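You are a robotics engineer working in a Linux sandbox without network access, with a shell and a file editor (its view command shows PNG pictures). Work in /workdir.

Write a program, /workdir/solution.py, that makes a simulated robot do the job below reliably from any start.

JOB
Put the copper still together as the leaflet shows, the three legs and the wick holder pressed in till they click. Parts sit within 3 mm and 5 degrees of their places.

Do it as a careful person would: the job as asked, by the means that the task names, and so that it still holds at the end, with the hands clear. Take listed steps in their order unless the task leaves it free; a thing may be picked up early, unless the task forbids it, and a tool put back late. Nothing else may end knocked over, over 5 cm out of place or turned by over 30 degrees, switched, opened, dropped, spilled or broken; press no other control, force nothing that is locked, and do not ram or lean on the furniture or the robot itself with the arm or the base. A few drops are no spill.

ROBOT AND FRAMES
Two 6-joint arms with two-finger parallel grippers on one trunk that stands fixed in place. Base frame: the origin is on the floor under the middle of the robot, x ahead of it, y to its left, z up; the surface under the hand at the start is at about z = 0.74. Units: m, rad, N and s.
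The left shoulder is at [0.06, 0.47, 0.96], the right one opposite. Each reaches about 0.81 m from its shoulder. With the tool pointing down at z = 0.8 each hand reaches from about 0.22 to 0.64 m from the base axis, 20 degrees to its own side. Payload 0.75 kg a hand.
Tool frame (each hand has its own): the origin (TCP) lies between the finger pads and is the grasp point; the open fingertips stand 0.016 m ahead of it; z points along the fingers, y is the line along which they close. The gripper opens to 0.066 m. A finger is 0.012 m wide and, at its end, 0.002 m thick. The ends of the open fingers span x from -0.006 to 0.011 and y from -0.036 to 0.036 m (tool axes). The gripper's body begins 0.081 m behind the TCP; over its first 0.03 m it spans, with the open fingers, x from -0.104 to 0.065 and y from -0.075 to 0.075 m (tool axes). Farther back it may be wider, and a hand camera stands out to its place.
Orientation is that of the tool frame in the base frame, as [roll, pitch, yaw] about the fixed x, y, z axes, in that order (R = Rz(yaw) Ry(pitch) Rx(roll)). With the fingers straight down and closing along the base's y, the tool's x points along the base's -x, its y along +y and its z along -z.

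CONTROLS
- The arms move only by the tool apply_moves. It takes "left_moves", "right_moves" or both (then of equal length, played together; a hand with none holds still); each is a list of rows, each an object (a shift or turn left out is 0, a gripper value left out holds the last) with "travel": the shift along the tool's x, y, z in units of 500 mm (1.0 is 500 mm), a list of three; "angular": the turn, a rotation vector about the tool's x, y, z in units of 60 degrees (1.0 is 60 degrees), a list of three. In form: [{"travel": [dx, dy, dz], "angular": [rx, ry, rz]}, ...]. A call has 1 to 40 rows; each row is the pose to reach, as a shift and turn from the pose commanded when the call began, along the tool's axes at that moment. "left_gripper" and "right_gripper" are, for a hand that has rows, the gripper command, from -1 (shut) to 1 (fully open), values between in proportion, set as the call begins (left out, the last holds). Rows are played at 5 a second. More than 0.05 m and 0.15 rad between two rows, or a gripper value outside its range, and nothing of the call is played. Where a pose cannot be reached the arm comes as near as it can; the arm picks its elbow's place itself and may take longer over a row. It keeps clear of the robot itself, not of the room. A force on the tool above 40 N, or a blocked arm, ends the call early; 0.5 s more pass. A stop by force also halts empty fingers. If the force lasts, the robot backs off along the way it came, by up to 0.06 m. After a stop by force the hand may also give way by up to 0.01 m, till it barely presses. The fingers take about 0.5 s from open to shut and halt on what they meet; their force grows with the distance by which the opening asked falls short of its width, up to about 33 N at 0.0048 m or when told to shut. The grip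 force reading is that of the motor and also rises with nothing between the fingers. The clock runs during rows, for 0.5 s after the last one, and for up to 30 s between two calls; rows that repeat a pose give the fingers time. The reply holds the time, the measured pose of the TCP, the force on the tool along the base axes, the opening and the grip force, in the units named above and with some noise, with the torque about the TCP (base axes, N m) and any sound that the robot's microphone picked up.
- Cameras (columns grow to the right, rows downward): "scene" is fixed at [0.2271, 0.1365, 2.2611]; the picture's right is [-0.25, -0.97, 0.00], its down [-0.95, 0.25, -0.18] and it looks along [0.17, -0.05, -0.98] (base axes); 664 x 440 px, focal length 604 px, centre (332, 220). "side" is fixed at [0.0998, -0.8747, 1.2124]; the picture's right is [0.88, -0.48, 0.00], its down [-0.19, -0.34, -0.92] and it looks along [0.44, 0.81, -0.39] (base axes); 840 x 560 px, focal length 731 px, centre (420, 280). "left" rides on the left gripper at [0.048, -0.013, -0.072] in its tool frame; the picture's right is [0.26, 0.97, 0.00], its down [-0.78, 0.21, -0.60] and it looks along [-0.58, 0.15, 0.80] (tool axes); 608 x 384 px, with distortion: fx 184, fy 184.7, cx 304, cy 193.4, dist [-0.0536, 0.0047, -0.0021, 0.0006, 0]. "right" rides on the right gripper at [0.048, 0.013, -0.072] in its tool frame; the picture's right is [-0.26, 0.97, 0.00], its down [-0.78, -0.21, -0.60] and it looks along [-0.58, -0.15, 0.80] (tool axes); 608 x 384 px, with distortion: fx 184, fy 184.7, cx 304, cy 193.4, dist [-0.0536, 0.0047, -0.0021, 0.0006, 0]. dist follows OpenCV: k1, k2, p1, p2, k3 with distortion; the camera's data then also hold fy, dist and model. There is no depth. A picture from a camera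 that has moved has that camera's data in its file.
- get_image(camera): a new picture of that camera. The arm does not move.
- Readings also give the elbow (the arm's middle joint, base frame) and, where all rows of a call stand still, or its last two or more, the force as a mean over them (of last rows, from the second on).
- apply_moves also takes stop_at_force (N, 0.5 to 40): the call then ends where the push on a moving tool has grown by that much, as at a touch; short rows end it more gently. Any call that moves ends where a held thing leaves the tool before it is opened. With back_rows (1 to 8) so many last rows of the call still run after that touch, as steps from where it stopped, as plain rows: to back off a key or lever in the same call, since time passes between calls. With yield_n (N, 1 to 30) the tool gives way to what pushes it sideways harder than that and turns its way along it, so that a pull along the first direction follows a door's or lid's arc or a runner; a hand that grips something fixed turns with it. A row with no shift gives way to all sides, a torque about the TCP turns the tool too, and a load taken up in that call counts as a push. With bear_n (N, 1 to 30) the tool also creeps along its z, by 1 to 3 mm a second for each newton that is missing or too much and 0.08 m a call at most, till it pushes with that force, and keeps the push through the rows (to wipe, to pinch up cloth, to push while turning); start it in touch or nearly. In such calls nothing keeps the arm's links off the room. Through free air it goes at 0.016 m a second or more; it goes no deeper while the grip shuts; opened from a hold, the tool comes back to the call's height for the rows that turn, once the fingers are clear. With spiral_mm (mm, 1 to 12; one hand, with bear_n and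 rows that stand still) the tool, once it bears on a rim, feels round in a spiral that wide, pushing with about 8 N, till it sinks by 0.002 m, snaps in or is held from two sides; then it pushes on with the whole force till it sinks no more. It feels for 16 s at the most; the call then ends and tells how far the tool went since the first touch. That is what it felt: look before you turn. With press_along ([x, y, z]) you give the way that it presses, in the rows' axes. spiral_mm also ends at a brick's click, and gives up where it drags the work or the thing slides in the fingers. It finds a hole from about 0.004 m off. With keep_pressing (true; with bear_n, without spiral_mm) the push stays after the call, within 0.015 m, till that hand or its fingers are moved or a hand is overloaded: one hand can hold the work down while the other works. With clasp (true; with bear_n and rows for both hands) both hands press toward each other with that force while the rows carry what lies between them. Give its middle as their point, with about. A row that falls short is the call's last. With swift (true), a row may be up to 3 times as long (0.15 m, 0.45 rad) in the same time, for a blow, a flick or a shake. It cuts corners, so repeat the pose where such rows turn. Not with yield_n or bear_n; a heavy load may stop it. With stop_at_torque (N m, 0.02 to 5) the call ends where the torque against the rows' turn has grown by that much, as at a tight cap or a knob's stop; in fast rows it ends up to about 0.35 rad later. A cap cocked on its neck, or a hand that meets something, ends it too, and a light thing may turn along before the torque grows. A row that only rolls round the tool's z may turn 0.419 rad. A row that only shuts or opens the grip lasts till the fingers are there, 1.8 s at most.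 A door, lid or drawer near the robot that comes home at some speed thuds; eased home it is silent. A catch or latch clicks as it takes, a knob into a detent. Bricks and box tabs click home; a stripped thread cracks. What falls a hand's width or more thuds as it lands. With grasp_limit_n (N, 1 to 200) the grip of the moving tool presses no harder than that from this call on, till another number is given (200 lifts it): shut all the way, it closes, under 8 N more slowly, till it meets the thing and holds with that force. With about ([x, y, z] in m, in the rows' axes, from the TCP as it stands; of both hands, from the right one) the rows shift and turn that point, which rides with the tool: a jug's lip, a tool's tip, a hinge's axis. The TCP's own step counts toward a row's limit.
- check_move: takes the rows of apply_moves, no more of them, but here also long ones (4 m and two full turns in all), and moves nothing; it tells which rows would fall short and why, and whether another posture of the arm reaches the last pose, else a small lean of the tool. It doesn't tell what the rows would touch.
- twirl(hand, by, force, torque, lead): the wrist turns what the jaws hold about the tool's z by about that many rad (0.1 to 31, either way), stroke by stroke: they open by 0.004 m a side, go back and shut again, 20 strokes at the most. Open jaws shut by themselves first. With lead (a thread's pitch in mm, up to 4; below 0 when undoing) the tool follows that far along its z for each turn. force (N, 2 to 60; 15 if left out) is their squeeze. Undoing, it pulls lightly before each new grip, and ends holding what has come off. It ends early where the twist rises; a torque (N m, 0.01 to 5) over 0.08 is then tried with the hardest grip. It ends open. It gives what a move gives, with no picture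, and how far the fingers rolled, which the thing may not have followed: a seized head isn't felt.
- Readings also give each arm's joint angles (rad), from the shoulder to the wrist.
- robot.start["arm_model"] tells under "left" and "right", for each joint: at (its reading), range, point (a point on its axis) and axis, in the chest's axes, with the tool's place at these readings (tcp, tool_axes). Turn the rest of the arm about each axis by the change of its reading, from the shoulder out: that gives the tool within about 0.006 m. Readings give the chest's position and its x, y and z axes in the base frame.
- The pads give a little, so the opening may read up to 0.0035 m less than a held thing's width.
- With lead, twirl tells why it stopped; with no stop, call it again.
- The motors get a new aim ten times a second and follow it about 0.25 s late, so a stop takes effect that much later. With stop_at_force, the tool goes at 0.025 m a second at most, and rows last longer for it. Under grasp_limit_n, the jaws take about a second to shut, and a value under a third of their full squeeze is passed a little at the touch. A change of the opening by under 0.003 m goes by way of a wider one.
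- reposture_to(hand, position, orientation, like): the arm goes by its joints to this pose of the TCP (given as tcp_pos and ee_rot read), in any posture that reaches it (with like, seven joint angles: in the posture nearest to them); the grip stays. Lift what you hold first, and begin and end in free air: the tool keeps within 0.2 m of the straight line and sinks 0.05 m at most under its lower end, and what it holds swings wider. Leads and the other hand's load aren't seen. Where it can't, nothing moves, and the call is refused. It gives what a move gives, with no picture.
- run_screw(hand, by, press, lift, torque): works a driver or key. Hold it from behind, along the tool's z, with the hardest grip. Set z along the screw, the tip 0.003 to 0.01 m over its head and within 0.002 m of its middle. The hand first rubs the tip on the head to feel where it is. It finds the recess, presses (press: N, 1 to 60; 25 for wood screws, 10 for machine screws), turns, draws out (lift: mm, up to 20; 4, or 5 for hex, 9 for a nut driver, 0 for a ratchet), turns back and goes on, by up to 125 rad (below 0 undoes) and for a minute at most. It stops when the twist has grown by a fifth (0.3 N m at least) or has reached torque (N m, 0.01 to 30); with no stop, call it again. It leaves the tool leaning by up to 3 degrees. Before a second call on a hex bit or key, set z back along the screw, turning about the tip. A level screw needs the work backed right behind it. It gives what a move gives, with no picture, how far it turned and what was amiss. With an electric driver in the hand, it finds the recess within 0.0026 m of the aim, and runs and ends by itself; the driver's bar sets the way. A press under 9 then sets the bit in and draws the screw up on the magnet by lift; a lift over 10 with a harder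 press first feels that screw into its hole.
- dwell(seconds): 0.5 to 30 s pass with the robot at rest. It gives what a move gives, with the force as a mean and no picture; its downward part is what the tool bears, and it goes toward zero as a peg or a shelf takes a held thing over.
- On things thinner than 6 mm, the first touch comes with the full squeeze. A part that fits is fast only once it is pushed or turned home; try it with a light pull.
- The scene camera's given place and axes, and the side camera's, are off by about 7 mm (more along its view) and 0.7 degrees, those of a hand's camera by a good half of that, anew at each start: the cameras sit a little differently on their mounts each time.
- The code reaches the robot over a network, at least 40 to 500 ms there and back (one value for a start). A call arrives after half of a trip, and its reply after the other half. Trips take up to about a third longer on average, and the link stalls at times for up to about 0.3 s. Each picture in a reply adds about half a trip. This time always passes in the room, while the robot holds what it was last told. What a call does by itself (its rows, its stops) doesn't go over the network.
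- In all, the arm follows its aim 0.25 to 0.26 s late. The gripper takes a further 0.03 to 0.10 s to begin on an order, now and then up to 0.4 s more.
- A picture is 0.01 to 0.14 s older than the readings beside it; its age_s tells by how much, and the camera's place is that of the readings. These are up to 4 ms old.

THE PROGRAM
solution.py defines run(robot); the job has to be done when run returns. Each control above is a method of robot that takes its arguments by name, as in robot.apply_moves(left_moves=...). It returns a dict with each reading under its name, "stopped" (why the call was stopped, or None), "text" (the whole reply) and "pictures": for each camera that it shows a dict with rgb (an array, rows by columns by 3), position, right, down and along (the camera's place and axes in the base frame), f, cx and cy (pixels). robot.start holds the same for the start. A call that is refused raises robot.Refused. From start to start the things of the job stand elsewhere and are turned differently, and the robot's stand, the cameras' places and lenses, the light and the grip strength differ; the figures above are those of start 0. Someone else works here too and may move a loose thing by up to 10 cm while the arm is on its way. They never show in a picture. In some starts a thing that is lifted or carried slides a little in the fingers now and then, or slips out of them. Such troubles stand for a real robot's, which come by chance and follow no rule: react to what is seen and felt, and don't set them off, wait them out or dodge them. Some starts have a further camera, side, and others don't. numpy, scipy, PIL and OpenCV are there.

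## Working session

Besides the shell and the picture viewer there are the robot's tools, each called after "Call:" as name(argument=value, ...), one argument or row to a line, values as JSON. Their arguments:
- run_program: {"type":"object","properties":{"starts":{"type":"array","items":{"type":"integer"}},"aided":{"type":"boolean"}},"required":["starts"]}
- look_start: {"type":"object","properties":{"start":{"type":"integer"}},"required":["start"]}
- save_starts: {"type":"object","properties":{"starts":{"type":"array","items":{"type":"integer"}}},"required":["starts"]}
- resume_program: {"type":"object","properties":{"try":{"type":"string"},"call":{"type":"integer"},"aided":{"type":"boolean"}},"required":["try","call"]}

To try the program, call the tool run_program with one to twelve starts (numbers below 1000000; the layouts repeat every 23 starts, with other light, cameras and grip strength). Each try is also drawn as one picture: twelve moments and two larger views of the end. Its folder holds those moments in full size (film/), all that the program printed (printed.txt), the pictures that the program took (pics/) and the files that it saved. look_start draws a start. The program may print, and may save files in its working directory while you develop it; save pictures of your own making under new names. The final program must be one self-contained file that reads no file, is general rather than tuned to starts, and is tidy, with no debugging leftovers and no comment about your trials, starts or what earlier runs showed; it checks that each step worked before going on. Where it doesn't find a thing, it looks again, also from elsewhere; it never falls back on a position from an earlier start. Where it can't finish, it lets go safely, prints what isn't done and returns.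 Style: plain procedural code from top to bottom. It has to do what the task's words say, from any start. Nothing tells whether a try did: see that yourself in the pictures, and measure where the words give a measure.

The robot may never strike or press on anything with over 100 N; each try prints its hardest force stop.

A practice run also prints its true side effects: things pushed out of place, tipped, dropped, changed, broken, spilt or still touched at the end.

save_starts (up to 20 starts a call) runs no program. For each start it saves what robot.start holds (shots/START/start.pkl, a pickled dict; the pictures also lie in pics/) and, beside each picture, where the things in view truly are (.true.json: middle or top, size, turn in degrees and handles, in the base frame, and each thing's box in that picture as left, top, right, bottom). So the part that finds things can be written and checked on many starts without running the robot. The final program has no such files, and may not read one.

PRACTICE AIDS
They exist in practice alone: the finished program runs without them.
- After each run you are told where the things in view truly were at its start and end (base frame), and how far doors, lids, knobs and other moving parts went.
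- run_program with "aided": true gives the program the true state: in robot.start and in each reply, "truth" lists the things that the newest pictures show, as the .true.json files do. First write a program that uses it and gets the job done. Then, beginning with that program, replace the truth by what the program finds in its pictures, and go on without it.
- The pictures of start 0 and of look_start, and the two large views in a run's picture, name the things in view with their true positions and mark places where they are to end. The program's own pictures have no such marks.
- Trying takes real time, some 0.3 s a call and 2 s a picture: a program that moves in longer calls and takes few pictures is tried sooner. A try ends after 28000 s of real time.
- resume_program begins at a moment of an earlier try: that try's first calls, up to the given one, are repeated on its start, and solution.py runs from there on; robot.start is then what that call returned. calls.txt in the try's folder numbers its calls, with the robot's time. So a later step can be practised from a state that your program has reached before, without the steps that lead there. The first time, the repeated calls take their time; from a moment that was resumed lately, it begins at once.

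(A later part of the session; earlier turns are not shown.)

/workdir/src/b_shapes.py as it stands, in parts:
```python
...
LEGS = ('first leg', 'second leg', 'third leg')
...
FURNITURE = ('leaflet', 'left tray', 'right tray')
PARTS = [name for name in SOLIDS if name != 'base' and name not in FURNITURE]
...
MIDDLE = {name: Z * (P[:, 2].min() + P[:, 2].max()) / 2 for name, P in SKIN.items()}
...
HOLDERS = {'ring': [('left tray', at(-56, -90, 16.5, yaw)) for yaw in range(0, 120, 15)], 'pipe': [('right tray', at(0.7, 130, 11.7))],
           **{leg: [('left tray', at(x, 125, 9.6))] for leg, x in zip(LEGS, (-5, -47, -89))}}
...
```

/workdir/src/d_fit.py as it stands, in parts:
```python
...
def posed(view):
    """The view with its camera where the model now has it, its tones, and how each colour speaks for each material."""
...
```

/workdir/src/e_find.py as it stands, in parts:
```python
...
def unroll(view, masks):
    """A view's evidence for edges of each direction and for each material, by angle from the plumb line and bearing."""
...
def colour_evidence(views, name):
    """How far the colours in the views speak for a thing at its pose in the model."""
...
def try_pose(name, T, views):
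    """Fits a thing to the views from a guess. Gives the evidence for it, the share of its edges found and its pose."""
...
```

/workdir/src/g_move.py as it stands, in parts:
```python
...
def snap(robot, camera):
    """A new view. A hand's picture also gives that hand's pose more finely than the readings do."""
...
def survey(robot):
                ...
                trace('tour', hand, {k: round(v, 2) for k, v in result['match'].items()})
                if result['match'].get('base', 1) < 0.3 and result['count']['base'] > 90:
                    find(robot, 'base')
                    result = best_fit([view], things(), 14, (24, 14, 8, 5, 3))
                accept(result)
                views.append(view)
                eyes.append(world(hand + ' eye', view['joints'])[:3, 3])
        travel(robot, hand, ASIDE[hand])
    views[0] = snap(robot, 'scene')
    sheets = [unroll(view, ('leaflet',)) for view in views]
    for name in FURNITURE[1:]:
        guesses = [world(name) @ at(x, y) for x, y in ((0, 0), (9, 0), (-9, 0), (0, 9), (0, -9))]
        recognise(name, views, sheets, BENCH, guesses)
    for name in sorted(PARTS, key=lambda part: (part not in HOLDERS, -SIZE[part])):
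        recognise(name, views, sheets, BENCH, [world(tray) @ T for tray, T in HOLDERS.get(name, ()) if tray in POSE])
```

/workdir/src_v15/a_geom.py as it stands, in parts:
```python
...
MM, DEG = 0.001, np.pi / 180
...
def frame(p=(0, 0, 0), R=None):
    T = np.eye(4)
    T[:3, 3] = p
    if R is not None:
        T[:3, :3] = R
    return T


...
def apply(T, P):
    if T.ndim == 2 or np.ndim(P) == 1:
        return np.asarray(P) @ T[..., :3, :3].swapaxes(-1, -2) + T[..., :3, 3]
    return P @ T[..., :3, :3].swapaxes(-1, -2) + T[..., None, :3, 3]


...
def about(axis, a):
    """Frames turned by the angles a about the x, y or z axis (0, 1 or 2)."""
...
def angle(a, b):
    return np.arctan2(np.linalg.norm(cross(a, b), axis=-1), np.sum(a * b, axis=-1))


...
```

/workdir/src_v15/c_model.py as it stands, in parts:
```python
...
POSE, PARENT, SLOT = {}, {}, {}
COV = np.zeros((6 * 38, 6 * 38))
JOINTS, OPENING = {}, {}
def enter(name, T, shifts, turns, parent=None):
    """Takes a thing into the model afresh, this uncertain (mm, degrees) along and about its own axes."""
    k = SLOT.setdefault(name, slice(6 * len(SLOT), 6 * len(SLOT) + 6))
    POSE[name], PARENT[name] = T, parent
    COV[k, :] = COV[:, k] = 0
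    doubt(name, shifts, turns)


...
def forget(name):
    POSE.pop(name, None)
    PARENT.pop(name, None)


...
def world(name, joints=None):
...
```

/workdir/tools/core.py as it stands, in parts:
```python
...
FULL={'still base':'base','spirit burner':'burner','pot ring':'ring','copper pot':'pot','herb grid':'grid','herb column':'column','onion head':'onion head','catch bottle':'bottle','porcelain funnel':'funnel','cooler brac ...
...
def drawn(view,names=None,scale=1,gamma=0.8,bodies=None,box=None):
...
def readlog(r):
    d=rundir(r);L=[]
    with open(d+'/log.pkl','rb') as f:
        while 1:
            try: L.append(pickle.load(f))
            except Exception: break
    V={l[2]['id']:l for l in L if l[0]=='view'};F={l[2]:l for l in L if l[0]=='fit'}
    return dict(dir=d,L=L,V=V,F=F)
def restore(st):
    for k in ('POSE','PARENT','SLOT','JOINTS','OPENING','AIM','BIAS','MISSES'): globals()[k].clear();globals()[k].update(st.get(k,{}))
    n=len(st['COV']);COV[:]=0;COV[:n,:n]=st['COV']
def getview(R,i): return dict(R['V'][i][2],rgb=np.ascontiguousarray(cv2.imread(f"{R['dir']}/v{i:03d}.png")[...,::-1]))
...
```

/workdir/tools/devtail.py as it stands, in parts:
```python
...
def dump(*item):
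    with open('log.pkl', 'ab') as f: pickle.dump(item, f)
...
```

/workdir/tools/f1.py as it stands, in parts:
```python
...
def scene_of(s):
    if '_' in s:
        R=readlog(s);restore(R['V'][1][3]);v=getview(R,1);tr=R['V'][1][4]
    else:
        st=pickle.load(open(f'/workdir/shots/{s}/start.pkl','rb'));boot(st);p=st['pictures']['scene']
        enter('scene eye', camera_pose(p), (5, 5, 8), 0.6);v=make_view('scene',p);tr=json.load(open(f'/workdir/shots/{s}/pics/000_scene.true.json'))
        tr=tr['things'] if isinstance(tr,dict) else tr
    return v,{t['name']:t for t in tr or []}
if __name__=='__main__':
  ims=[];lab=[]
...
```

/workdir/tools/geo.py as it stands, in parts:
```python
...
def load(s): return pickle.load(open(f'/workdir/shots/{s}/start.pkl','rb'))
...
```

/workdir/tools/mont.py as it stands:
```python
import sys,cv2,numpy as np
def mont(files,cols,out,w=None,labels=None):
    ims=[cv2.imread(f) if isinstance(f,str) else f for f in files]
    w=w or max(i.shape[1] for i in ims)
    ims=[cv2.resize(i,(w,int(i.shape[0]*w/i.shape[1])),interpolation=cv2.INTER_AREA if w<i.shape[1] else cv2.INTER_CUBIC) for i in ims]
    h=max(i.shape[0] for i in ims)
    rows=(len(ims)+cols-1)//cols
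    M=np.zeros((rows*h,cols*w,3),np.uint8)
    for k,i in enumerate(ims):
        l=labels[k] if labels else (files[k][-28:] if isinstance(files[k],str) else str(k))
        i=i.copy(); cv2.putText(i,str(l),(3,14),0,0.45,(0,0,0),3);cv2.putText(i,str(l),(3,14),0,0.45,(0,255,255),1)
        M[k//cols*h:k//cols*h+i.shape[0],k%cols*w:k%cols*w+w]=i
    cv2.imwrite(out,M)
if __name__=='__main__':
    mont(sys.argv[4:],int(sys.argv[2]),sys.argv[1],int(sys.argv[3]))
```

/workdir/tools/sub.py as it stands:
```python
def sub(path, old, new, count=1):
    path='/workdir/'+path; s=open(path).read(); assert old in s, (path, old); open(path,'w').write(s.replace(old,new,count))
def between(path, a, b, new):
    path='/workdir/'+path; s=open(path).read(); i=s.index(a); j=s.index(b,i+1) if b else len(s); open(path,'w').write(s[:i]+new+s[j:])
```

Call:
run_program(
  starts=[0,1,7,9,10,12,13,14,15,17,20],
  aided=true,
)

```text
start 0: the program ran to its end; ended at 187 s after 70 calls; force stops 0; side effects: none; picture: runs/017_start0/film.png
truly, at the start (base frame, m): still base middle [0.532, 0.051, 0.827], turned -87.0 degrees; spirit burner middle [0.506, 0.468, 0.767], turned 143.0 degrees; pot ring middle [0.368, 0.41, 0.759], turned -91.0 degrees; copper pot middle [0.327, 0.292, 0.783], turned -165.0 degrees; herb grid middle [0.712, 0.417, 0.753], turned 160.0 degrees; herb column middle [0.507, 0.246, 0.771], turned -96.0 degrees; onion head middle [0.368, -0.402, 0.771], turned -87.0 degrees; catch bottle middle [0.59, -0.433, 0.758], turned 3.0 degrees; porcelain funnel middle [0.325, -0.145, 0.766], turned 175.0 degrees; cooler bracket middle [0.343, 0.123, 0.755], turned -58.0 degrees; cooling pot middle [0.506, -0.231, 0.787], turned 141.0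 degrees; cooling coil middle [0.357, -0.023, 0.784], turned -49.0 degrees; swan neck pipe middle [0.584, -0.26, 0.787], turned -91.0 degrees; thermometer middle [0.366, 0.508, 0.751], turned -19.0 degrees; wick holder middle [0.49, 0.391, 0.762], turned -176.0 degrees; stand leg middle [0.584, 0.439, 0.793], turned -91.0 degrees
truly, at the end (base frame, m): still base middle [0.532, 0.051, 0.827], turned -87.0 degrees; spirit burner middle [0.506, 0.468, 0.767], turned 143.0 degrees; pot ring middle [0.368, 0.41, 0.759], turned -91.0 degrees; copper pot middle [0.327, 0.292, 0.783], turned -165.0 degrees; herb grid middle [0.712, 0.417, 0.753], turned 160.0 degrees; herb column middle [0.507, 0.246, 0.771], turned -96.0 degrees; onion head middle [0.368, -0.402, 0.771], turned -87.0 degrees; catch bottle middle [0.59, -0.433, 0.758], turned 3.0 degrees; porcelain funnel middle [0.325, -0.145, 0.766], turned 175.0 degrees; cooler bracket middle [0.343, 0.123, 0.755], turned -58.0 degrees; cooling pot middle [0.506, -0.231, 0.787], turned 141.0 degrees; cooling coil middle [0.357, -0.023, 0.784], turned -49.0 degrees; swan neck pipe middle [0.584, -0.26, 0.787], turned -91.0 degrees; thermometer middle [0.366, 0.508, 0.751], turned -19.0 degrees; wick holder middle [0.49, 0.391, 0.762], turned -176.0 degrees; stand leg middle [0.584, 0.439, 0.793], turned -91.0 degrees
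calls 70 pics 34 cpu 42 wall 225 mem 253

start 1: the program ran to its end; ended at 179 s after 70 calls; force stops 0; side effects: none; picture: runs/017_start1/film.png
truly, at the start (base frame, m): still base middle [0.409, 0.048, 0.827], turned -45.0 degrees; spirit burner middle [0.279, 0.301, 0.759], turned -145.0 degrees; pot ring middle [0.375, 0.412, 0.759], turned -90.0 degrees; copper pot middle [0.391, 0.258, 0.783], turned 157.0 degrees; herb grid middle [0.533, 0.409, 0.761], turned -169.0 degrees; herb column middle [0.52, 0.243, 0.771], turned 148.0 degrees; onion head middle [0.52, -0.206, 0.774], turned 103.0 degrees; catch bottle middle [0.575, -0.435, 0.77], turned -135.0 degrees; porcelain funnel middle [0.481, -0.375, 0.766], turned -34.0 degrees; cooler bracket middle [0.312, -0.163, 0.763], turned -85.0 degrees; cooling pot middle [0.384, -0.411, 0.779], turned 61.0 degrees; cooling coil middle [0.677, -0.335, 0.784], turned 131.0 degrees; swan neck pipe middle [0.584, -0.256, 0.787], turned -92.0 degrees; thermometer middle [0.754, 0.358, 0.751], turned -80.0 degrees; wick holder middle [0.643, 0.294, 0.752], turned 89.0 degrees; stand leg middle [0.59, 0.445, 0.793], turned -90.0 degrees
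truly, at the end (base frame, m): still base middle [0.409, 0.048, 0.827], turned -45.0 degrees; spirit burner middle [0.279, 0.301, 0.759], turned -145.0 degrees; pot ring middle [0.375, 0.412, 0.759], turned -90.0 degrees; copper pot middle [0.391, 0.258, 0.783], turned 157.0 degrees; herb grid middle [0.533, 0.409, 0.761], turned -169.0 degrees; herb column middle [0.52, 0.243, 0.771], turned 148.0 degrees; onion head middle [0.52, -0.206, 0.774], turned 103.0 degrees; catch bottle middle [0.575, -0.435, 0.77], turned -135.0 degrees; porcelain funnel middle [0.481, -0.375, 0.766], turned -34.0 degrees; cooler bracket middle [0.312, -0.163, 0.763], turned -85.0 degrees; cooling pot middle [0.384, -0.411, 0.779], turned 61.0 degrees; cooling coil middle [0.677, -0.335, 0.784], turned 131.0 degrees; swan neck pipe middle [0.584, -0.256, 0.787], turned -92.0 degrees; thermometer middle [0.754, 0.358, 0.751], turned -80.0 degrees; wick holder middle [0.643, 0.294, 0.752], turned 89.0 degrees; stand leg middle [0.59, 0.445, 0.793], turned -90.0 degrees
calls 70 pics 34 cpu 36 wall 198 mem 235

start 7: the program ran to its end; ended at 192 s after 70 calls; force stops 0; side effects: none; picture: runs/017_start7/film.png
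truly, at the start (base frame, m): still base middle [0.522, -0.07, 0.827], turned -88.0 degrees; spirit burner middle [0.496, 0.294, 0.767], turned 117.0 degrees; pot ring middle [0.381, 0.323, 0.759], turned -92.0 degrees; copper pot middle [0.365, 0.039, 0.775], turned -146.0 degrees; herb grid middle [0.695, 0.364, 0.753], turned -68.0 degrees; herb column middle [0.335, -0.094, 0.763], turned -105.0 degrees; onion head middle [0.413, -0.543, 0.766], turned 173.0 degrees; catch bottle middle [0.358, -0.379, 0.778], turned 167.0 degrees; porcelain funnel middle [0.539, -0.311, 0.766], turned 177.0 degrees; cooler bracket middle [0.294, -0.267, 0.761], turned 24.0 degrees; cooling pot middle [0.519, -0.512, 0.779], turned 63.0 degrees; cooling coil middle [0.394, -0.18, 0.784], turned -88.0 degrees; swan neck pipe middle [0.595, -0.355, 0.787], turned -90.0 degrees; thermometer middle [0.518, 0.111, 0.751], turned 29.0 degrees; wick holder middle [0.658, 0.244, 0.751], turned -163.0 degrees; stand leg middle [0.597, 0.349, 0.793], turned -92.0 degrees
truly, at the end (base frame, m): still base middle [0.522, -0.07, 0.827], turned -88.0 degrees; spirit burner middle [0.496, 0.294, 0.767], turned 117.0 degrees; pot ring middle [0.381, 0.323, 0.759], turned -92.0 degrees; copper pot middle [0.365, 0.039, 0.775], turned -146.0 degrees; herb grid middle [0.695, 0.364, 0.753], turned -68.0 degrees; herb column middle [0.335, -0.094, 0.763], turned -105.0 degrees; onion head middle [0.413, -0.543, 0.766], turned 173.0 degrees; catch bottle middle [0.358, -0.379, 0.778], turned 167.0 degrees; porcelain funnel middle [0.539, -0.311, 0.766], turned 177.0 degrees; cooler bracket middle [0.294, -0.267, 0.761], turned 24.0 degrees; cooling pot middle [0.519, -0.512, 0.779], turned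 63.0 degrees; cooling coil middle [0.394, -0.18, 0.784], turned -88.0 degrees; swan neck pipe middle [0.595, -0.355, 0.787], turned -90.0 degrees; thermometer middle [0.518, 0.111, 0.751], turned 29.0 degrees; wick holder middle [0.658, 0.244, 0.751], turned -163.0 degrees; stand leg middle [0.597, 0.349, 0.793], turned -92.0 degrees
calls 70 pics 34 cpu 52 wall 242 mem 236

start 9: the program ran to its end; ended at 190 s after 70 calls; force stops 0; side effects: none; picture: runs/017_start9/film.png
truly, at the start (base frame, m): still base middle [0.545, 0.035, 0.827], turned -93.0 degrees; spirit burner middle [0.29, 0.323, 0.765], turned -85.0 degrees; pot ring middle [0.367, 0.418, 0.759], turned -90.0 degrees; copper pot middle [0.389, 0.135, 0.775], turned -31.0 degrees; herb grid middle [0.64, 0.39, 0.757], turned 179.0 degrees; herb column middle [0.517, 0.25, 0.771], turned 89.0 degrees; onion head middle [0.688, -0.261, 0.766], turned 40.0 degrees; catch bottle middle [0.278, -0.155, 0.77], turned -148.0 degrees; porcelain funnel middle [0.337, -0.35, 0.766], turned -5.0 degrees; cooler bracket middle [0.373, -0.003, 0.755], turned 140.0 degrees; cooling pot middle [0.454, -0.441, 0.779], turned -70.0 degrees; cooling coil middle [0.354, -0.188, 0.792], turned -41.0 degrees; swan neck pipe middle [0.595, -0.255, 0.787], turned -90.0 degrees; thermometer middle [0.427, 0.323, 0.759], turned -149.0 degrees; wick holder middle [0.503, 0.401, 0.762], turned -10.0 degrees; stand leg middle [0.581, 0.453, 0.793], turned -90.0 degrees
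truly, at the end (base frame, m): still base middle [0.545, 0.035, 0.827], turned -93.0 degrees; spirit burner middle [0.29, 0.323, 0.765], turned -85.0 degrees; pot ring middle [0.367, 0.418, 0.759], turned -90.0 degrees; copper pot middle [0.389, 0.135, 0.775], turned -31.0 degrees; herb grid middle [0.64, 0.39, 0.757], turned 179.0 degrees; herb column middle [0.517, 0.25, 0.771], turned 89.0 degrees; onion head middle [0.688, -0.261, 0.766], turned 40.0 degrees; catch bottle middle [0.278, -0.155, 0.77], turned -148.0 degrees; porcelain funnel middle [0.337, -0.35, 0.766], turned -5.0 degrees; cooler bracket middle [0.373, -0.003, 0.755], turned 140.0 degrees; cooling pot middle [0.454, -0.441, 0.779], turned -70.0 degrees; cooling coil middle [0.354, -0.188, 0.792], turned -41.0 degrees; swan neck pipe middle [0.595, -0.255, 0.787], turned -90.0 degrees; thermometer middle [0.427, 0.323, 0.759], turned -149.0 degrees; wick holder middle [0.503, 0.401, 0.762], turned -10.0 degrees; stand leg middle [0.581, 0.453, 0.793], turned -90.0 degrees
calls 70 pics 34 cpu 42 wall 220 mem 257

start 10: the program ran to its end; ended at 201 s after 71 calls; force stops 0; side effects: none; picture: runs/017_start10/film.png
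truly, at the start (base frame, m): still base middle [0.403, 0.005, 0.827], turned 6.0 degrees; spirit burner middle [0.653, 0.45, 0.759], turned -90.0 degrees; pot ring middle [0.325, 0.412, 0.759], turned -90.0 degrees; copper pot middle [0.533, 0.158, 0.775], turned 55.0 degrees; herb grid middle [0.32, 0.286, 0.761], turned 58.0 degrees; herb column middle [0.287, 0.143, 0.763], turned -89.0 degrees; onion head middle [0.65, -0.222, 0.766], turned 121.0 degrees; catch bottle middle [0.383, -0.356, 0.778], turned 2.0 degrees; porcelain funnel middle [0.276, -0.311, 0.766], turned -101.0 degrees; cooler bracket middle [0.313, -0.227, 0.763], turned -80.0 degrees; cooling pot middle [0.505, -0.424, 0.779], turned -34.0 degrees; cooling coil middle [0.445, -0.282, 0.792], turned -90.0 degrees; swan neck pipe middle [0.525, -0.283, 0.787], turned -90.0 degrees; thermometer middle [0.391, 0.29, 0.759], turned 6.0 degrees; wick holder middle [0.578, 0.068, 0.754], turned -77.0 degrees; stand leg middle [0.54, 0.445, 0.793], turned -90.0 degrees
truly, at the end (base frame, m): still base middle [0.403, 0.005, 0.827], turned 6.0 degrees; spirit burner middle [0.653, 0.45, 0.759], turned -90.0 degrees; pot ring middle [0.325, 0.412, 0.759], turned -90.0 degrees; copper pot middle [0.533, 0.158, 0.775], turned 55.0 degrees; herb grid middle [0.32, 0.286, 0.761], turned 58.0 degrees; herb column middle [0.287, 0.143, 0.763], turned -89.0 degrees; onion head middle [0.65, -0.222, 0.766], turned 121.0 degrees; catch bottle middle [0.383, -0.356, 0.778], turned 2.0 degrees; porcelain funnel middle [0.276, -0.311, 0.766], turned -101.0 degrees; cooler bracket middle [0.313, -0.227, 0.763], turned -80.0 degrees; cooling pot middle [0.505, -0.424, 0.779], turned -34.0 degrees; cooling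 coil middle [0.445, -0.282, 0.792], turned -90.0 degrees; swan neck pipe middle [0.525, -0.283, 0.787], turned -90.0 degrees; thermometer middle [0.391, 0.29, 0.759], turned 6.0 degrees; wick holder middle [0.578, 0.068, 0.754], turned -77.0 degrees; stand leg middle [0.54, 0.445, 0.793], turned -90.0 degrees
calls 71 pics 34 cpu 47 wall 239 mem 244

start 12: the program ran to its end; ended at 191 s after 70 calls; force stops 0; side effects: none; picture: runs/017_start12/film.png
truly, at the start (base frame, m): still base middle [0.457, -0.006, 0.827], turned 42.0 degrees; spirit burner middle [0.493, 0.425, 0.767], turned 71.0 degrees; pot ring middle [0.375, 0.362, 0.759], turned -90.0 degrees; copper pot middle [0.32, 0.216, 0.783], turned -67.0 degrees; herb grid middle [0.753, 0.388, 0.753], turned 60.0 degrees; herb column middle [0.532, 0.199, 0.771], turned 8.0 degrees; onion head middle [0.325, -0.396, 0.774], turned -94.0 degrees; catch bottle middle [0.656, -0.248, 0.77], turned 135.0 degrees; porcelain funnel middle [0.534, -0.482, 0.758], turned -113.0 degrees; cooler bracket middle [0.315, -0.255, 0.766], turned 82.0 degrees; cooling pot middle [0.448, -0.457, 0.779], turned 173.0 degrees; cooling coil middle [0.518, -0.266, 0.792], turned -93.0 degrees; swan neck pipe middle [0.595, -0.305, 0.787], turned -90.0 degrees; thermometer middle [0.689, 0.283, 0.751], turned -163.0 degrees; wick holder middle [0.644, 0.196, 0.751], turned -35.0 degrees; stand leg middle [0.59, 0.395, 0.793], turned -90.0 degrees
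truly, at the end (base frame, m): still base middle [0.457, -0.006, 0.827], turned 42.0 degrees; spirit burner middle [0.493, 0.425, 0.767], turned 71.0 degrees; pot ring middle [0.375, 0.362, 0.759], turned -90.0 degrees; copper pot middle [0.32, 0.216, 0.783], turned -67.0 degrees; herb grid middle [0.753, 0.388, 0.753], turned 60.0 degrees; herb column middle [0.532, 0.199, 0.771], turned 8.0 degrees; onion head middle [0.325, -0.396, 0.774], turned -94.0 degrees; catch bottle middle [0.656, -0.248, 0.77], turned 135.0 degrees; porcelain funnel middle [0.534, -0.482, 0.758], turned -113.0 degrees; cooler bracket middle [0.315, -0.255, 0.766], turned 82.0 degrees; cooling pot middle [0.448, -0.457, 0.779], turned 173.0 degrees; cooling coil middle [0.518, -0.266, 0.792], turned -93.0 degrees; swan neck pipe middle [0.595, -0.305, 0.787], turned -90.0 degrees; thermometer middle [0.689, 0.283, 0.751], turned -163.0 degrees; wick holder middle [0.644, 0.196, 0.751], turned -35.0 degrees; stand leg middle [0.59, 0.395, 0.793], turned -90.0 degrees
calls 70 pics 34 cpu 40 wall 220 mem 249

start 13: the program ran to its end; ended at 180 s after 70 calls; force stops 0; side effects: none; picture: runs/017_start13/film.png
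truly, at the start (base frame, m): still base middle [0.565, 0.0, 0.827], turned -90.0 degrees; spirit burner middle [0.469, 0.195, 0.767], turned 16.0 degrees; pot ring middle [0.4, 0.338, 0.759], turned -86.0 degrees; copper pot middle [0.412, -0.049, 0.775], turned -71.0 degrees; herb grid middle [0.423, 0.095, 0.753], turned 142.0 degrees; herb column middle [0.554, 0.279, 0.771], turned 112.0 degrees; onion head middle [0.344, -0.329, 0.772], turned -138.0 degrees; catch bottle middle [0.487, -0.502, 0.77], turned 150.0 degrees; porcelain funnel middle [0.589, -0.244, 0.766], turned 14.0 degrees; cooler bracket middle [0.461, -0.214, 0.763], turned 60.0 degrees; cooling pot middle [0.553, -0.337, 0.785], turned 35.0 degrees; cooling coil middle [0.32, -0.162, 0.784], turned -24.0 degrees; swan neck pipe middle [0.645, -0.305, 0.787], turned -90.0 degrees; thermometer middle [0.718, 0.379, 0.751], turned 38.0 degrees; wick holder middle [0.719, 0.292, 0.754], turned 153.0 degrees; stand leg middle [0.612, 0.386, 0.793], turned -86.0 degrees
truly, at the end (base frame, m): still base middle [0.565, 0.0, 0.827], turned -90.0 degrees; spirit burner middle [0.469, 0.195, 0.767], turned 16.0 degrees; pot ring middle [0.4, 0.338, 0.759], turned -86.0 degrees; copper pot middle [0.412, -0.049, 0.775], turned -71.0 degrees; herb grid middle [0.423, 0.095, 0.753], turned 142.0 degrees; herb column middle [0.554, 0.279, 0.771], turned 112.0 degrees; onion head middle [0.344, -0.329, 0.772], turned -138.0 degrees; catch bottle middle [0.487, -0.502, 0.77], turned 150.0 degrees; porcelain funnel middle [0.589, -0.244, 0.766], turned 14.0 degrees; cooler bracket middle [0.461, -0.214, 0.763], turned 60.0 degrees; cooling pot middle [0.553, -0.337, 0.785], turned 35.0 degrees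; cooling coil middle [0.32, -0.162, 0.784], turned -24.0 degrees; swan neck pipe middle [0.645, -0.305, 0.787], turned -90.0 degrees; thermometer middle [0.718, 0.379, 0.751], turned 38.0 degrees; wick holder middle [0.719, 0.292, 0.754], turned 153.0 degrees; stand leg middle [0.612, 0.386, 0.793], turned -86.0 degrees
calls 70 pics 34 cpu 44 wall 232 mem 253

start 14: the program ran to its end; ended at 181 s after 70 calls; force stops 0; side effects: none; picture: runs/017_start14/film.png
truly, at the start (base frame, m): still base middle [0.527, -0.003, 0.827], turned 115.0 degrees; spirit burner middle [0.435, 0.199, 0.767], turned 160.0 degrees; pot ring middle [0.355, 0.36, 0.759], turned -90.0 degrees; copper pot middle [0.335, 0.036, 0.775], turned 162.0 degrees; herb grid middle [0.673, 0.291, 0.753], turned 80.0 degrees; herb column middle [0.317, 0.228, 0.771], turned 76.0 degrees; onion head middle [0.468, -0.238, 0.774], turned 126.0 degrees; catch bottle middle [0.326, -0.477, 0.758], turned 3.0 degrees; porcelain funnel middle [0.369, -0.058, 0.758], turned 91.0 degrees; cooler bracket middle [0.311, -0.208, 0.764], turned 87.0 degrees; cooling pot middle [0.497, -0.458, 0.779], turned 50.0 degrees; cooling coil middle [0.748, -0.259, 0.784], turned 176.0 degrees; swan neck pipe middle [0.595, -0.305, 0.787], turned -90.0 degrees; thermometer middle [0.705, 0.367, 0.751], turned 2.0 degrees; wick holder middle [0.613, 0.334, 0.754], turned -126.0 degrees; stand leg middle [0.57, 0.393, 0.793], turned -90.0 degrees
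truly, at the end (base frame, m): still base middle [0.527, -0.003, 0.827], turned 115.0 degrees; spirit burner middle [0.435, 0.199, 0.767], turned 160.0 degrees; pot ring middle [0.355, 0.36, 0.759], turned -90.0 degrees; copper pot middle [0.335, 0.036, 0.775], turned 162.0 degrees; herb grid middle [0.673, 0.291, 0.753], turned 80.0 degrees; herb column middle [0.317, 0.228, 0.771], turned 76.0 degrees; onion head middle [0.468, -0.238, 0.774], turned 126.0 degrees; catch bottle middle [0.326, -0.477, 0.758], turned 3.0 degrees; porcelain funnel middle [0.369, -0.058, 0.758], turned 91.0 degrees; cooler bracket middle [0.311, -0.208, 0.764], turned 87.0 degrees; cooling pot middle [0.497, -0.458, 0.779], turned 50.0 degrees; cooling coil middle [0.748, -0.259, 0.784], turned 176.0 degrees; swan neck pipe middle [0.595, -0.305, 0.787], turned -90.0 degrees; thermometer middle [0.705, 0.367, 0.751], turned 2.0 degrees; wick holder middle [0.665, 0.352, 0.754], turned -128.0 degrees; stand leg middle [0.57, 0.393, 0.793], turned -90.0 degrees
calls 70 pics 34 cpu 45 wall 228 mem 259

start 15: the program ran to its end; ended at 170 s after 70 calls; force stops 0; side effects: none; picture: runs/017_start15/film.png
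truly, at the start (base frame, m): still base middle [0.494, 0.019, 0.827], turned -91.0 degrees; spirit burner middle [0.478, 0.451, 0.763], turned 134.0 degrees; pot ring middle [0.375, 0.362, 0.759], turned -90.0 degrees; copper pot middle [0.336, 0.226, 0.783], turned 46.0 degrees; herb grid middle [0.619, 0.163, 0.758], turned 178.0 degrees; herb column middle [0.49, 0.225, 0.771], turned -90.0 degrees; onion head middle [0.317, -0.295, 0.774], turned 174.0 degrees; catch bottle middle [0.364, -0.487, 0.77], turned -160.0 degrees; porcelain funnel middle [0.355, -0.375, 0.766], turned -137.0 degrees; cooler bracket middle [0.341, -0.073, 0.755], turned 45.0 degrees; cooling pot middle [0.534, -0.454, 0.779], turned 39.0 degrees; cooling coil middle [0.288, -0.199, 0.789], turned -168.0 degrees; swan neck pipe middle [0.595, -0.305, 0.787], turned -90.0 degrees; thermometer middle [0.533, 0.337, 0.759], turned -33.0 degrees; wick holder middle [0.573, 0.462, 0.754], turned 176.0 degrees; stand leg middle [0.59, 0.395, 0.793], turned -90.0 degrees
truly, at the end (base frame, m): still base middle [0.494, 0.019, 0.827], turned -91.0 degrees; spirit burner middle [0.478, 0.451, 0.763], turned 134.0 degrees; pot ring middle [0.375, 0.362, 0.759], turned -90.0 degrees; copper pot middle [0.336, 0.226, 0.783], turned 46.0 degrees; herb grid middle [0.619, 0.163, 0.758], turned 178.0 degrees; herb column middle [0.49, 0.225, 0.771], turned -90.0 degrees; onion head middle [0.317, -0.295, 0.774], turned 174.0 degrees; catch bottle middle [0.364, -0.487, 0.77], turned -160.0 degrees; porcelain funnel middle [0.355, -0.375, 0.766], turned -137.0 degrees; cooler bracket middle [0.341, -0.073, 0.755], turned 45.0 degrees; cooling pot middle [0.534, -0.454, 0.779], turned 39.0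 degrees; cooling coil middle [0.288, -0.199, 0.789], turned -168.0 degrees; swan neck pipe middle [0.595, -0.305, 0.787], turned -90.0 degrees; thermometer middle [0.533, 0.337, 0.759], turned -33.0 degrees; wick holder middle [0.573, 0.462, 0.754], turned 176.0 degrees; stand leg middle [0.59, 0.395, 0.793], turned -90.0 degrees
calls 70 pics 34 cpu 41 wall 207 mem 251

start 17: the program ran to its end; ended at 180 s after 70 calls; force stops 0; side effects: none; picture: runs/017_start17/film.png
truly, at the start (base frame, m): still base middle [0.407, 0.17, 0.827], turned -43.0 degrees; spirit burner middle [0.528, 0.592, 0.764], turned 74.0 degrees; pot ring middle [0.375, 0.512, 0.759], turned -90.0 degrees; copper pot middle [0.37, 0.383, 0.783], turned -90.0 degrees; herb grid middle [0.532, 0.487, 0.761], turned 157.0 degrees; herb column middle [0.49, 0.375, 0.771], turned -90.0 degrees; onion head middle [0.427, -0.205, 0.774], turned -173.0 degrees; catch bottle middle [0.598, -0.288, 0.778], turned 18.0 degrees; porcelain funnel middle [0.492, -0.301, 0.766], turned 122.0 degrees; cooler bracket middle [0.346, -0.08, 0.764], turned 3.0 degrees; cooling pot middle [0.301, -0.278, 0.787], turned -85.0 degrees; cooling coil middle [0.531, -0.031, 0.788], turned -36.0 degrees; swan neck pipe middle [0.579, -0.173, 0.787], turned -83.0 degrees; thermometer middle [0.667, 0.56, 0.751], turned -25.0 degrees; wick holder middle [0.621, 0.403, 0.762], turned 141.0 degrees; stand leg middle [0.59, 0.545, 0.793], turned -90.0 degrees
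truly, at the end (base frame, m): still base middle [0.407, 0.17, 0.827], turned -43.0 degrees; spirit burner middle [0.528, 0.592, 0.764], turned 74.0 degrees; pot ring middle [0.375, 0.512, 0.759], turned -90.0 degrees; copper pot middle [0.37, 0.383, 0.783], turned -90.0 degrees; herb grid middle [0.532, 0.487, 0.761], turned 157.0 degrees; herb column middle [0.49, 0.375, 0.771], turned -90.0 degrees; onion head middle [0.427, -0.205, 0.774], turned -173.0 degrees; catch bottle middle [0.598, -0.288, 0.778], turned 18.0 degrees; porcelain funnel middle [0.492, -0.301, 0.766], turned 122.0 degrees; cooler bracket middle [0.346, -0.08, 0.764], turned 3.0 degrees; cooling pot middle [0.301, -0.278, 0.787], turned -85.0 degrees; cooling coil middle [0.531, -0.031, 0.788], turned -36.0 degrees; swan neck pipe middle [0.579, -0.173, 0.787], turned -83.0 degrees; thermometer middle [0.667, 0.56, 0.751], turned -25.0 degrees; wick holder middle [0.621, 0.403, 0.762], turned 141.0 degrees; stand leg middle [0.59, 0.545, 0.793], turned -90.0 degrees
calls 70 pics 34 cpu 39 wall 206 mem 255

start 20: the program ran to its end; ended at 173 s after 70 calls; force stops 0; side effects: none; picture: runs/017_start20/film.png
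truly, at the start (base frame, m): still base middle [0.521, 0.116, 0.827], turned -102.0 degrees; spirit burner middle [0.749, 0.398, 0.759], turned 121.0 degrees; pot ring middle [0.39, 0.482, 0.759], turned -91.0 degrees; copper pot middle [0.33, 0.084, 0.775], turned -22.0 degrees; herb grid middle [0.351, 0.2, 0.753], turned 41.0 degrees; herb column middle [0.508, 0.396, 0.771], turned -83.0 degrees; onion head middle [0.349, -0.278, 0.774], turned -99.0 degrees; catch bottle middle [0.312, -0.037, 0.77], turned 110.0 degrees; porcelain funnel middle [0.367, -0.205, 0.766], turned 109.0 degrees; cooler bracket middle [0.389, -0.12, 0.763], turned 88.0 degrees; cooling pot middle [0.5, -0.2, 0.787], turned 167.0 degrees; cooling coil middle [0.391, -0.425, 0.784], turned 135.0 degrees; swan neck pipe middle [0.601, -0.204, 0.787], turned -91.0 degrees; thermometer middle [0.38, 0.282, 0.755], turned 1.0 degrees; wick holder middle [0.473, 0.336, 0.762], turned -84.0 degrees; stand leg middle [0.606, 0.513, 0.793], turned -91.0 degrees
truly, at the end (base frame, m): still base middle [0.521, 0.116, 0.827], turned -102.0 degrees; spirit burner middle [0.749, 0.398, 0.759], turned 121.0 degrees; pot ring middle [0.39, 0.482, 0.759], turned -91.0 degrees; copper pot middle [0.33, 0.084, 0.775], turned -22.0 degrees; herb grid middle [0.351, 0.2, 0.753], turned 41.0 degrees; herb column middle [0.508, 0.396, 0.771], turned -83.0 degrees; onion head middle [0.349, -0.278, 0.774], turned -99.0 degrees; catch bottle middle [0.312, -0.037, 0.77], turned 110.0 degrees; porcelain funnel middle [0.367, -0.205, 0.766], turned 109.0 degrees; cooler bracket middle [0.389, -0.12, 0.763], turned 88.0 degrees; cooling pot middle [0.5, -0.2, 0.787], turned 167.0 degrees; cooling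 coil middle [0.391, -0.425, 0.784], turned 135.0 degrees; swan neck pipe middle [0.601, -0.204, 0.787], turned -91.0 degrees; thermometer middle [0.38, 0.282, 0.755], turned 1.0 degrees; wick holder middle [0.473, 0.336, 0.762], turned -84.0 degrees; stand leg middle [0.606, 0.513, 0.793], turned -91.0 degrees
calls 70 pics 34 cpu 39 wall 209 mem 242
```

```bash
cd /workdir; export OPENBLAS_NUM_THREADS=1; cat > tools/r1.py <<'E'
# r1.py runs... : offline recognition of the survey; stores the state in /tmp/rec_RUN.pkl
from core import *
def trace(*a): pass
import core; core.trace=trace
def tourviews(R):
    sc=[i for i in sorted(R['V']) if R['V'][i][2]['eye']=='scene eye']
    last=sc[1];restore(R['V'][last][3]);views=[getview(R,last)]+[getview(R,i) for i in range(2,last)]
    return views,{FULL[t['name']]:t for t in R['V'][last][4] or [] if t['name'] in FULL}
def report(tr,ev):
    out=[]
    for n in PARTS:
        if n in LEGS or n not in tr:
            if n not in POSE: out.append(f'{n}:MISSING')
            continue
        t=tr[n]
        if n not in POSE: out.append(f"{n[:6]}:MISSING{ev[n]}");continue
        c=apply(world(n),MIDDLE[n]+(Y*0.0135 if n=='bracket' else 0));d=np.linalg.norm(c-t['centre'])*1000;dt=angle(world(n)[:3,2],Z)/DEG-t.get('tilt',0)
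        if d>9 or abs(dt)>7 or ev[n][0]<25: out.append(f"{n[:6]}:{'BAD ' if d>9 or abs(dt)>7 else ''}{d:.0f}mm {dt:.0f}d {ev[n]}")
    return out
if __name__=='__main__':
  for r in sys.argv[1:]:
    R=readlog(r);views,tr=tourviews(R);t0=time.process_time();ev={}
    def tr_(k,n,*a): ev[n]=a
    core.trace=tr_
    core.sort_out(views)
    print(r,f'{time.process_time()-t0:.0f}s',[(n[:5],ev.get(n)) for n in FURNITURE[1:] if ev.get(n,(0,))[0]<60],report(tr,ev),flush=True)
    pickle.dump(dict(POSE=dict(POSE),PARENT=dict(PARENT),SLOT=dict(SLOT),COV=COV[:6*len(SLOT),:6*len(SLOT)].copy(),JOINTS=dict(JOINTS),OPENING=dict(OPENING)),open(f'/tmp/rec_{r}.pkl','wb'))
E
cd tools; python3 - <<'E'
from sub import *
sub('src/g_move.py',"""    views[0] = snap(robot, 'scene')
    sheets = [unroll(view, ('leaflet',)) for view in views]
""","""    sort_out([snap(robot, 'scene'), *views[1:]])


def sort_out(views):
    sheets = [unroll(view, ('leaflet',)) for view in views]
""")
E
cd ..; for s in 0 1 7 9 10 12 13 14 15 17 20; do echo -n "$s: "; grep tour runs/017_start$s/trace.txt | python3 -c "
import sys,re
print(' '.join(str(int(100*sum(v:=[float(x) for x in re.findall(r': ([0-9.]+)',l)])/max(1,len(v)))) for l in sys.stdin))"; done
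(python3 tools/r1.py 017_start{0,1,7,9,10,12} > /tmp/a.txt 2>&1 &) ; python3 tools/r1.py 017_start{13,14,15,17,20} 016_start19 > /tmp/b.txt 2>&1; sleep 20; cat /tmp/a.txt /tmp/b.txt
```

```text
0: 66 59 59 64 51 54 63 48 54 52 61 49 49 61
1: 67 63 63 63 64 55 63 57 63 52 71 49 59 61
7: 64 65 65 68 58 58 61 55 51 57 58 48 58 63
9: 62 62 57 63 46 52 58 49 57 48 62 52 58 59
10: 61 62 58 68 61 57 63 61 60 49 64 48 60 61
12: 65 57 53 65 53 56 63 56 57 54 69 51 52 62
13: 66 60 65 64 50 61 66 55 59 46 71 42 52 65
14: 54 56 59 69 54 59 46 57 61 60 70 59 58 65
15: 58 63 65 67 55 60 65 50 52 50 62 46 56 59
17: 66 58 77 60 61 60 64 52 60 42 49 44 51 57
20: 68 67 71 67 60 61 66 53 55 56 45 53 57 56
017_start0 46s [] ['burner:BAD 15mm 0d (50, 0.51)', 'wick h:BAD 14mm 2d (30, 0.52)', 'ring:BAD 13mm 0d (118, 0.77)', 'pot:BAD 12mm 1d (70, 0.69)', 'grid:BAD 16mm 2d (35, 0.48)', 'column:BAD 14mm 1d (108, 0.58)', 'onion :BAD 11mm 1d (78, 0.58)', 'bottle:BAD 14mm -1d (87, 0.61)', 'funnel:BAD 10mm 0d (48, 0.6)', 'bracke:BAD 11mm 0d (107, 0.71)', 'coolin:BAD 13mm 1d (144, 0.64)', 'coil:BAD 10mm 1d (89, 0.53)', 'pipe:BAD 14mm 1d (143, 0.58)', 'thermo:BAD 15mm 3d (30, 0.55)']
017_start1 45s [] ['wick h:MISSING(12, 0.29)', 'thermo:2mm 2d (20, 0.52)']
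017_start7 37s [] []
017_start9 75s [] ['burner:MISSING(0, 0)']
017_start10 41s [] ['burner:BAD 11mm 1d (19, 0.45)', 'wick h:BAD 10mm 2d (49, 0.49)', 'pot:BAD 9mm 1d (135, 0.6)', 'onion :BAD 11mm 1d (93, 0.56)', 'bottle:BAD 10mm 0d (82, 0.61)', 'funnel:BAD 9mm 2d (26, 0.6)', 'coolin:BAD 12mm 0d (170, 0.72)', 'coil:BAD 9mm 0d (114, 0.56)', 'pipe:BAD 11mm 1d (135, 0.61)', 'thermo:7mm 2d (22, 0.53)']
017_start12 36s [] ['grid:BAD 10mm 1d (71, 0.63)', 'thermo:BAD 9mm 3d (33, 0.54)']
017_start13 63s [('right', (36, 0.58))] ['wick h:BAD 10mm 2d (25, 0.44)', 'funnel:MISSING(0, 0)', 'thermo:BAD 10mm 1d (16, 0.5)']
017_start14 91s [('right', (42, 0.61))] ['burner:9mm 1d (21, 0.46)', 'wick h:MISSING(2, 0.64)', 'second leg:MISSING', 'third leg:MISSING', 'ring:BAD 10mm 0d (121, 0.71)', 'column:BAD 9mm 1d (80, 0.59)', 'thermo:MISSING(10, 0.38)']
017_start15 46s [] ['burner:BAD 10mm 2d (48, 0.51)', 'wick h:BAD 9mm 2d (41, 0.47)', 'ring:BAD 10mm 0d (125, 0.68)', 'pot:BAD 10mm 1d (74, 0.61)', 'bracke:BAD 9mm 0d (114, 0.68)', 'pipe:BAD 7mm 7d (121, 0.5)', 'thermo:BAD 10mm 5d (22, 0.54)']
017_start17 47s [] ['wick h:MISSING(0, 0)', 'thermo:MISSING(13, 0.53)']
017_start20 44s [] ['burner:BAD 11mm 2d (37, 0.53)', 'third leg:MISSING', 'thermo:MISSING(0, 0)']
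016_start19 73s [] ['burner:7mm 1d (20, 0.4)', 'wick h:MISSING(0, 0)', 'coil:MISSING(29, 0.19)', 'thermo:MISSING(0, 0)']
```

```bash
cd /workdir; export OPENBLAS_NUM_THREADS=1; cat > tools/r2.py <<'E'
# r2.py runs... : completes the recognised state from the truth -> /tmp/gt_RUN.pkl ; prints evidence at the true poses
from r1 import *
def mid(n,T=None): return apply(world(n) if T is None else T,MIDDLE[n]+(Y*0.0135 if n=='bracket' else 0))
def aligned(tr):
    ns=[n for n in ('ring','pot','column','onion head','bottle','bracket','cooling pot','pipe','grid') if n in POSE and n in tr]
    A=np.array([tr[n]['centre'] for n in ns]);B=np.array([mid(n) for n in ns]);ok=np.linalg.norm(A-B,axis=1)<0.025;A,B=A[ok],B[ok]
    def f(p):
        w=1/(np.linalg.norm(A-p,axis=1)+0.05)**2;return np.array(p)+w@(B-A)/w.sum()
    return f
def closeups(R):
    out={};lines=open(R['dir']+'/trace.txt').read().split('\n')
    st=[(int(l.split()[1][1:]),l.split('CLOSE ')[1]) for l in lines if 'CLOSE' in l]
    for (p,n),(p2,_) in zip(st,st[1:]+[(max(R['V']),0)]): out[n]=[getview(R,i) for i in range(p+1,p2+1)]
    return out
def savestate(path): pickle.dump(dict(POSE=dict(POSE),PARENT=dict(PARENT),SLOT=dict(SLOT),COV=COV[:6*len(SLOT),:6*len(SLOT)].copy(),JOINTS=dict(JOINTS),OPENING=dict(OPENING)),open(path,'wb'))
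if __name__=='__main__':
  ims=[];lab=[]
  for r in sys.argv[2:]:
    R=readlog(r);views,tr=tourviews(R);restore(pickle.load(open(f'/tmp/rec_{r}.pkl','rb')));f=aligned(tr);C=closeups(R);out=[]
    for leg in LEGS:
        if leg not in POSE:
            e,m,T=try_pose(leg,world('left tray')@HOLDERS[leg][0][1],views);out.append(f'{leg} {e:.0f} {m:.2f}');enter(leg,T,1,1)
    for n in ('burner','coil','grid','funnel','thermometer','wick holder'):
        c=f(tr[n]['centre']);tilt=tr[n].get('tilt',0)*DEG;miss=n not in POSE or np.linalg.norm(mid(n)-c)>0.01;forget(n)
        e,m,T=max((try_pose(n,frame(c)@about(2,yaw*DEG)@about(0,tilt)@frame(-MIDDLE[n]),views+C.get(n,[])) for yaw in (range(0,360,30) if tilt>0.1 else [0])),key=lambda t:t[0])
        e,m,_=try_pose(n,T,views);enter(n,T,1,1);ce=colour_evidence(views,n);s=f"{n[:4]}{'!'*int(miss)} {e-ce:.0f}+{ce:.0f}"
        if n in C:
            e,m,_=try_pose(n,T,C[n]);enter(n,T,1,1);ce=colour_evidence(C[n],n);s+=f"/{e-ce:.0f}+{ce:.0f}"
        out.append(s)
        if miss:
            near=sorted(views[1:],key=lambda v:np.linalg.norm(posed(v)['T'][:3,3]-c))
            for v in [views[0]]+near[:2]+C.get(n,[])[:1]: ims.append(drawn(v,names=['x'],scale=160,box=(mid(n),0.1)));lab.append(r[9:]+n[:4])
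    print(r[9:],' | '.join(out),flush=True);savestate(f'/tmp/gt_{r}.pkl')
  mont(ims,8,sys.argv[1],160,lab)
E
(python3 tools/r2.py v/a.png 017_start{0,1,7,9,10,12,13} > /tmp/a.txt 2>&1 &) ; python3 tools/r2.py v/b.png 017_start{14,15,17,20} 016_start19 > /tmp/b.txt 2>&1; sleep 15; cat /tmp/a.txt /tmp/b.txt; python3 -c "
import cv2,numpy as np
a,b=cv2.imread('v/a.png'),cv2.imread('v/b.png');cv2.imwrite('v/a.png',np.vstack([a,b]))"
```

```text
0 burn 46+5/33+-0 | coil 58+32/36+28 | grid 21+14/37+10 | funn 35+13/37+6 | ther 21+10/24+17 | wick 31+-1/26+10
1 burn 31+-2/35+5 | coil 57+49/31+30 | grid 59+9/38+4 | funn 42+-1/41+-3 | ther 16+3/26+1 | wick! 11+9/21+10
7 burn 52+-9/29+-2 | coil 42+29/36+24 | grid 34+12/38+18 | funn 48+-6/35+-2 | ther 30+10/24+8 | wick 25+16/32+24
9 burn! 21+-8/27+-9 | coil 37+28/29+22 | grid 23+13/38+6 | funn 33+7/37+4 | ther 18+8/22+7 | wick 32+-1/26+7
10 burn 26+-7/26+-4 | coil 69+45/40+22 | grid 44+5/39+3 | funn 25+2/36+5 | ther 18+5/21+6 | wick 38+11/24+10
12 burn 46+-0/32+0 | coil 70+52/31+25 | grid 53+19/41+6 | funn 53+-13/39+-8 | ther 22+11/25+6 | wick 34+29/20+22
13 burn 46+-9/25+-8 | coil 40+34/33+31 | grid 45+2/40+1 | funn! 56+-29/40+-19 | ther 11+5/15+13 | wick 20+6/24+7
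14 second leg 6 0.46 | third leg 1 0.48 | burn 39+-17/21+-11 | coil 40+55/24+32 | grid 35+-0/30+-13 | funn 52+6/42+5 | ther! 7+3/23+6 | wick! 7+6/-24+-14
15 burn 53+-5/33+-1 | coil 41+25/21+28 | grid 58+3/37+-3 | funn 38+-12/41+-8 | ther 22+-0/22+3 | wick 30+11/24+13
17 burn 50+6/36+11 | coil 80+42/34+28 | grid 54+13/40+10 | funn 58+7/42+-0 | ther! 9+4/26+8 | wick! 19+-7/26+-2
20 third leg -965 0.70 | burn 43+-5/35+-5 | coil 44+37/38+25 | grid 43+10/40+14 | funn 36+1/33+-4 | ther! 15+-8/22+-0 | wick 29+1/23+3
19 burn 24+-3 | coil! 29+23 | grid 55+6 | funn 35+7 | ther! 14+-12 | wick! 18+1
```

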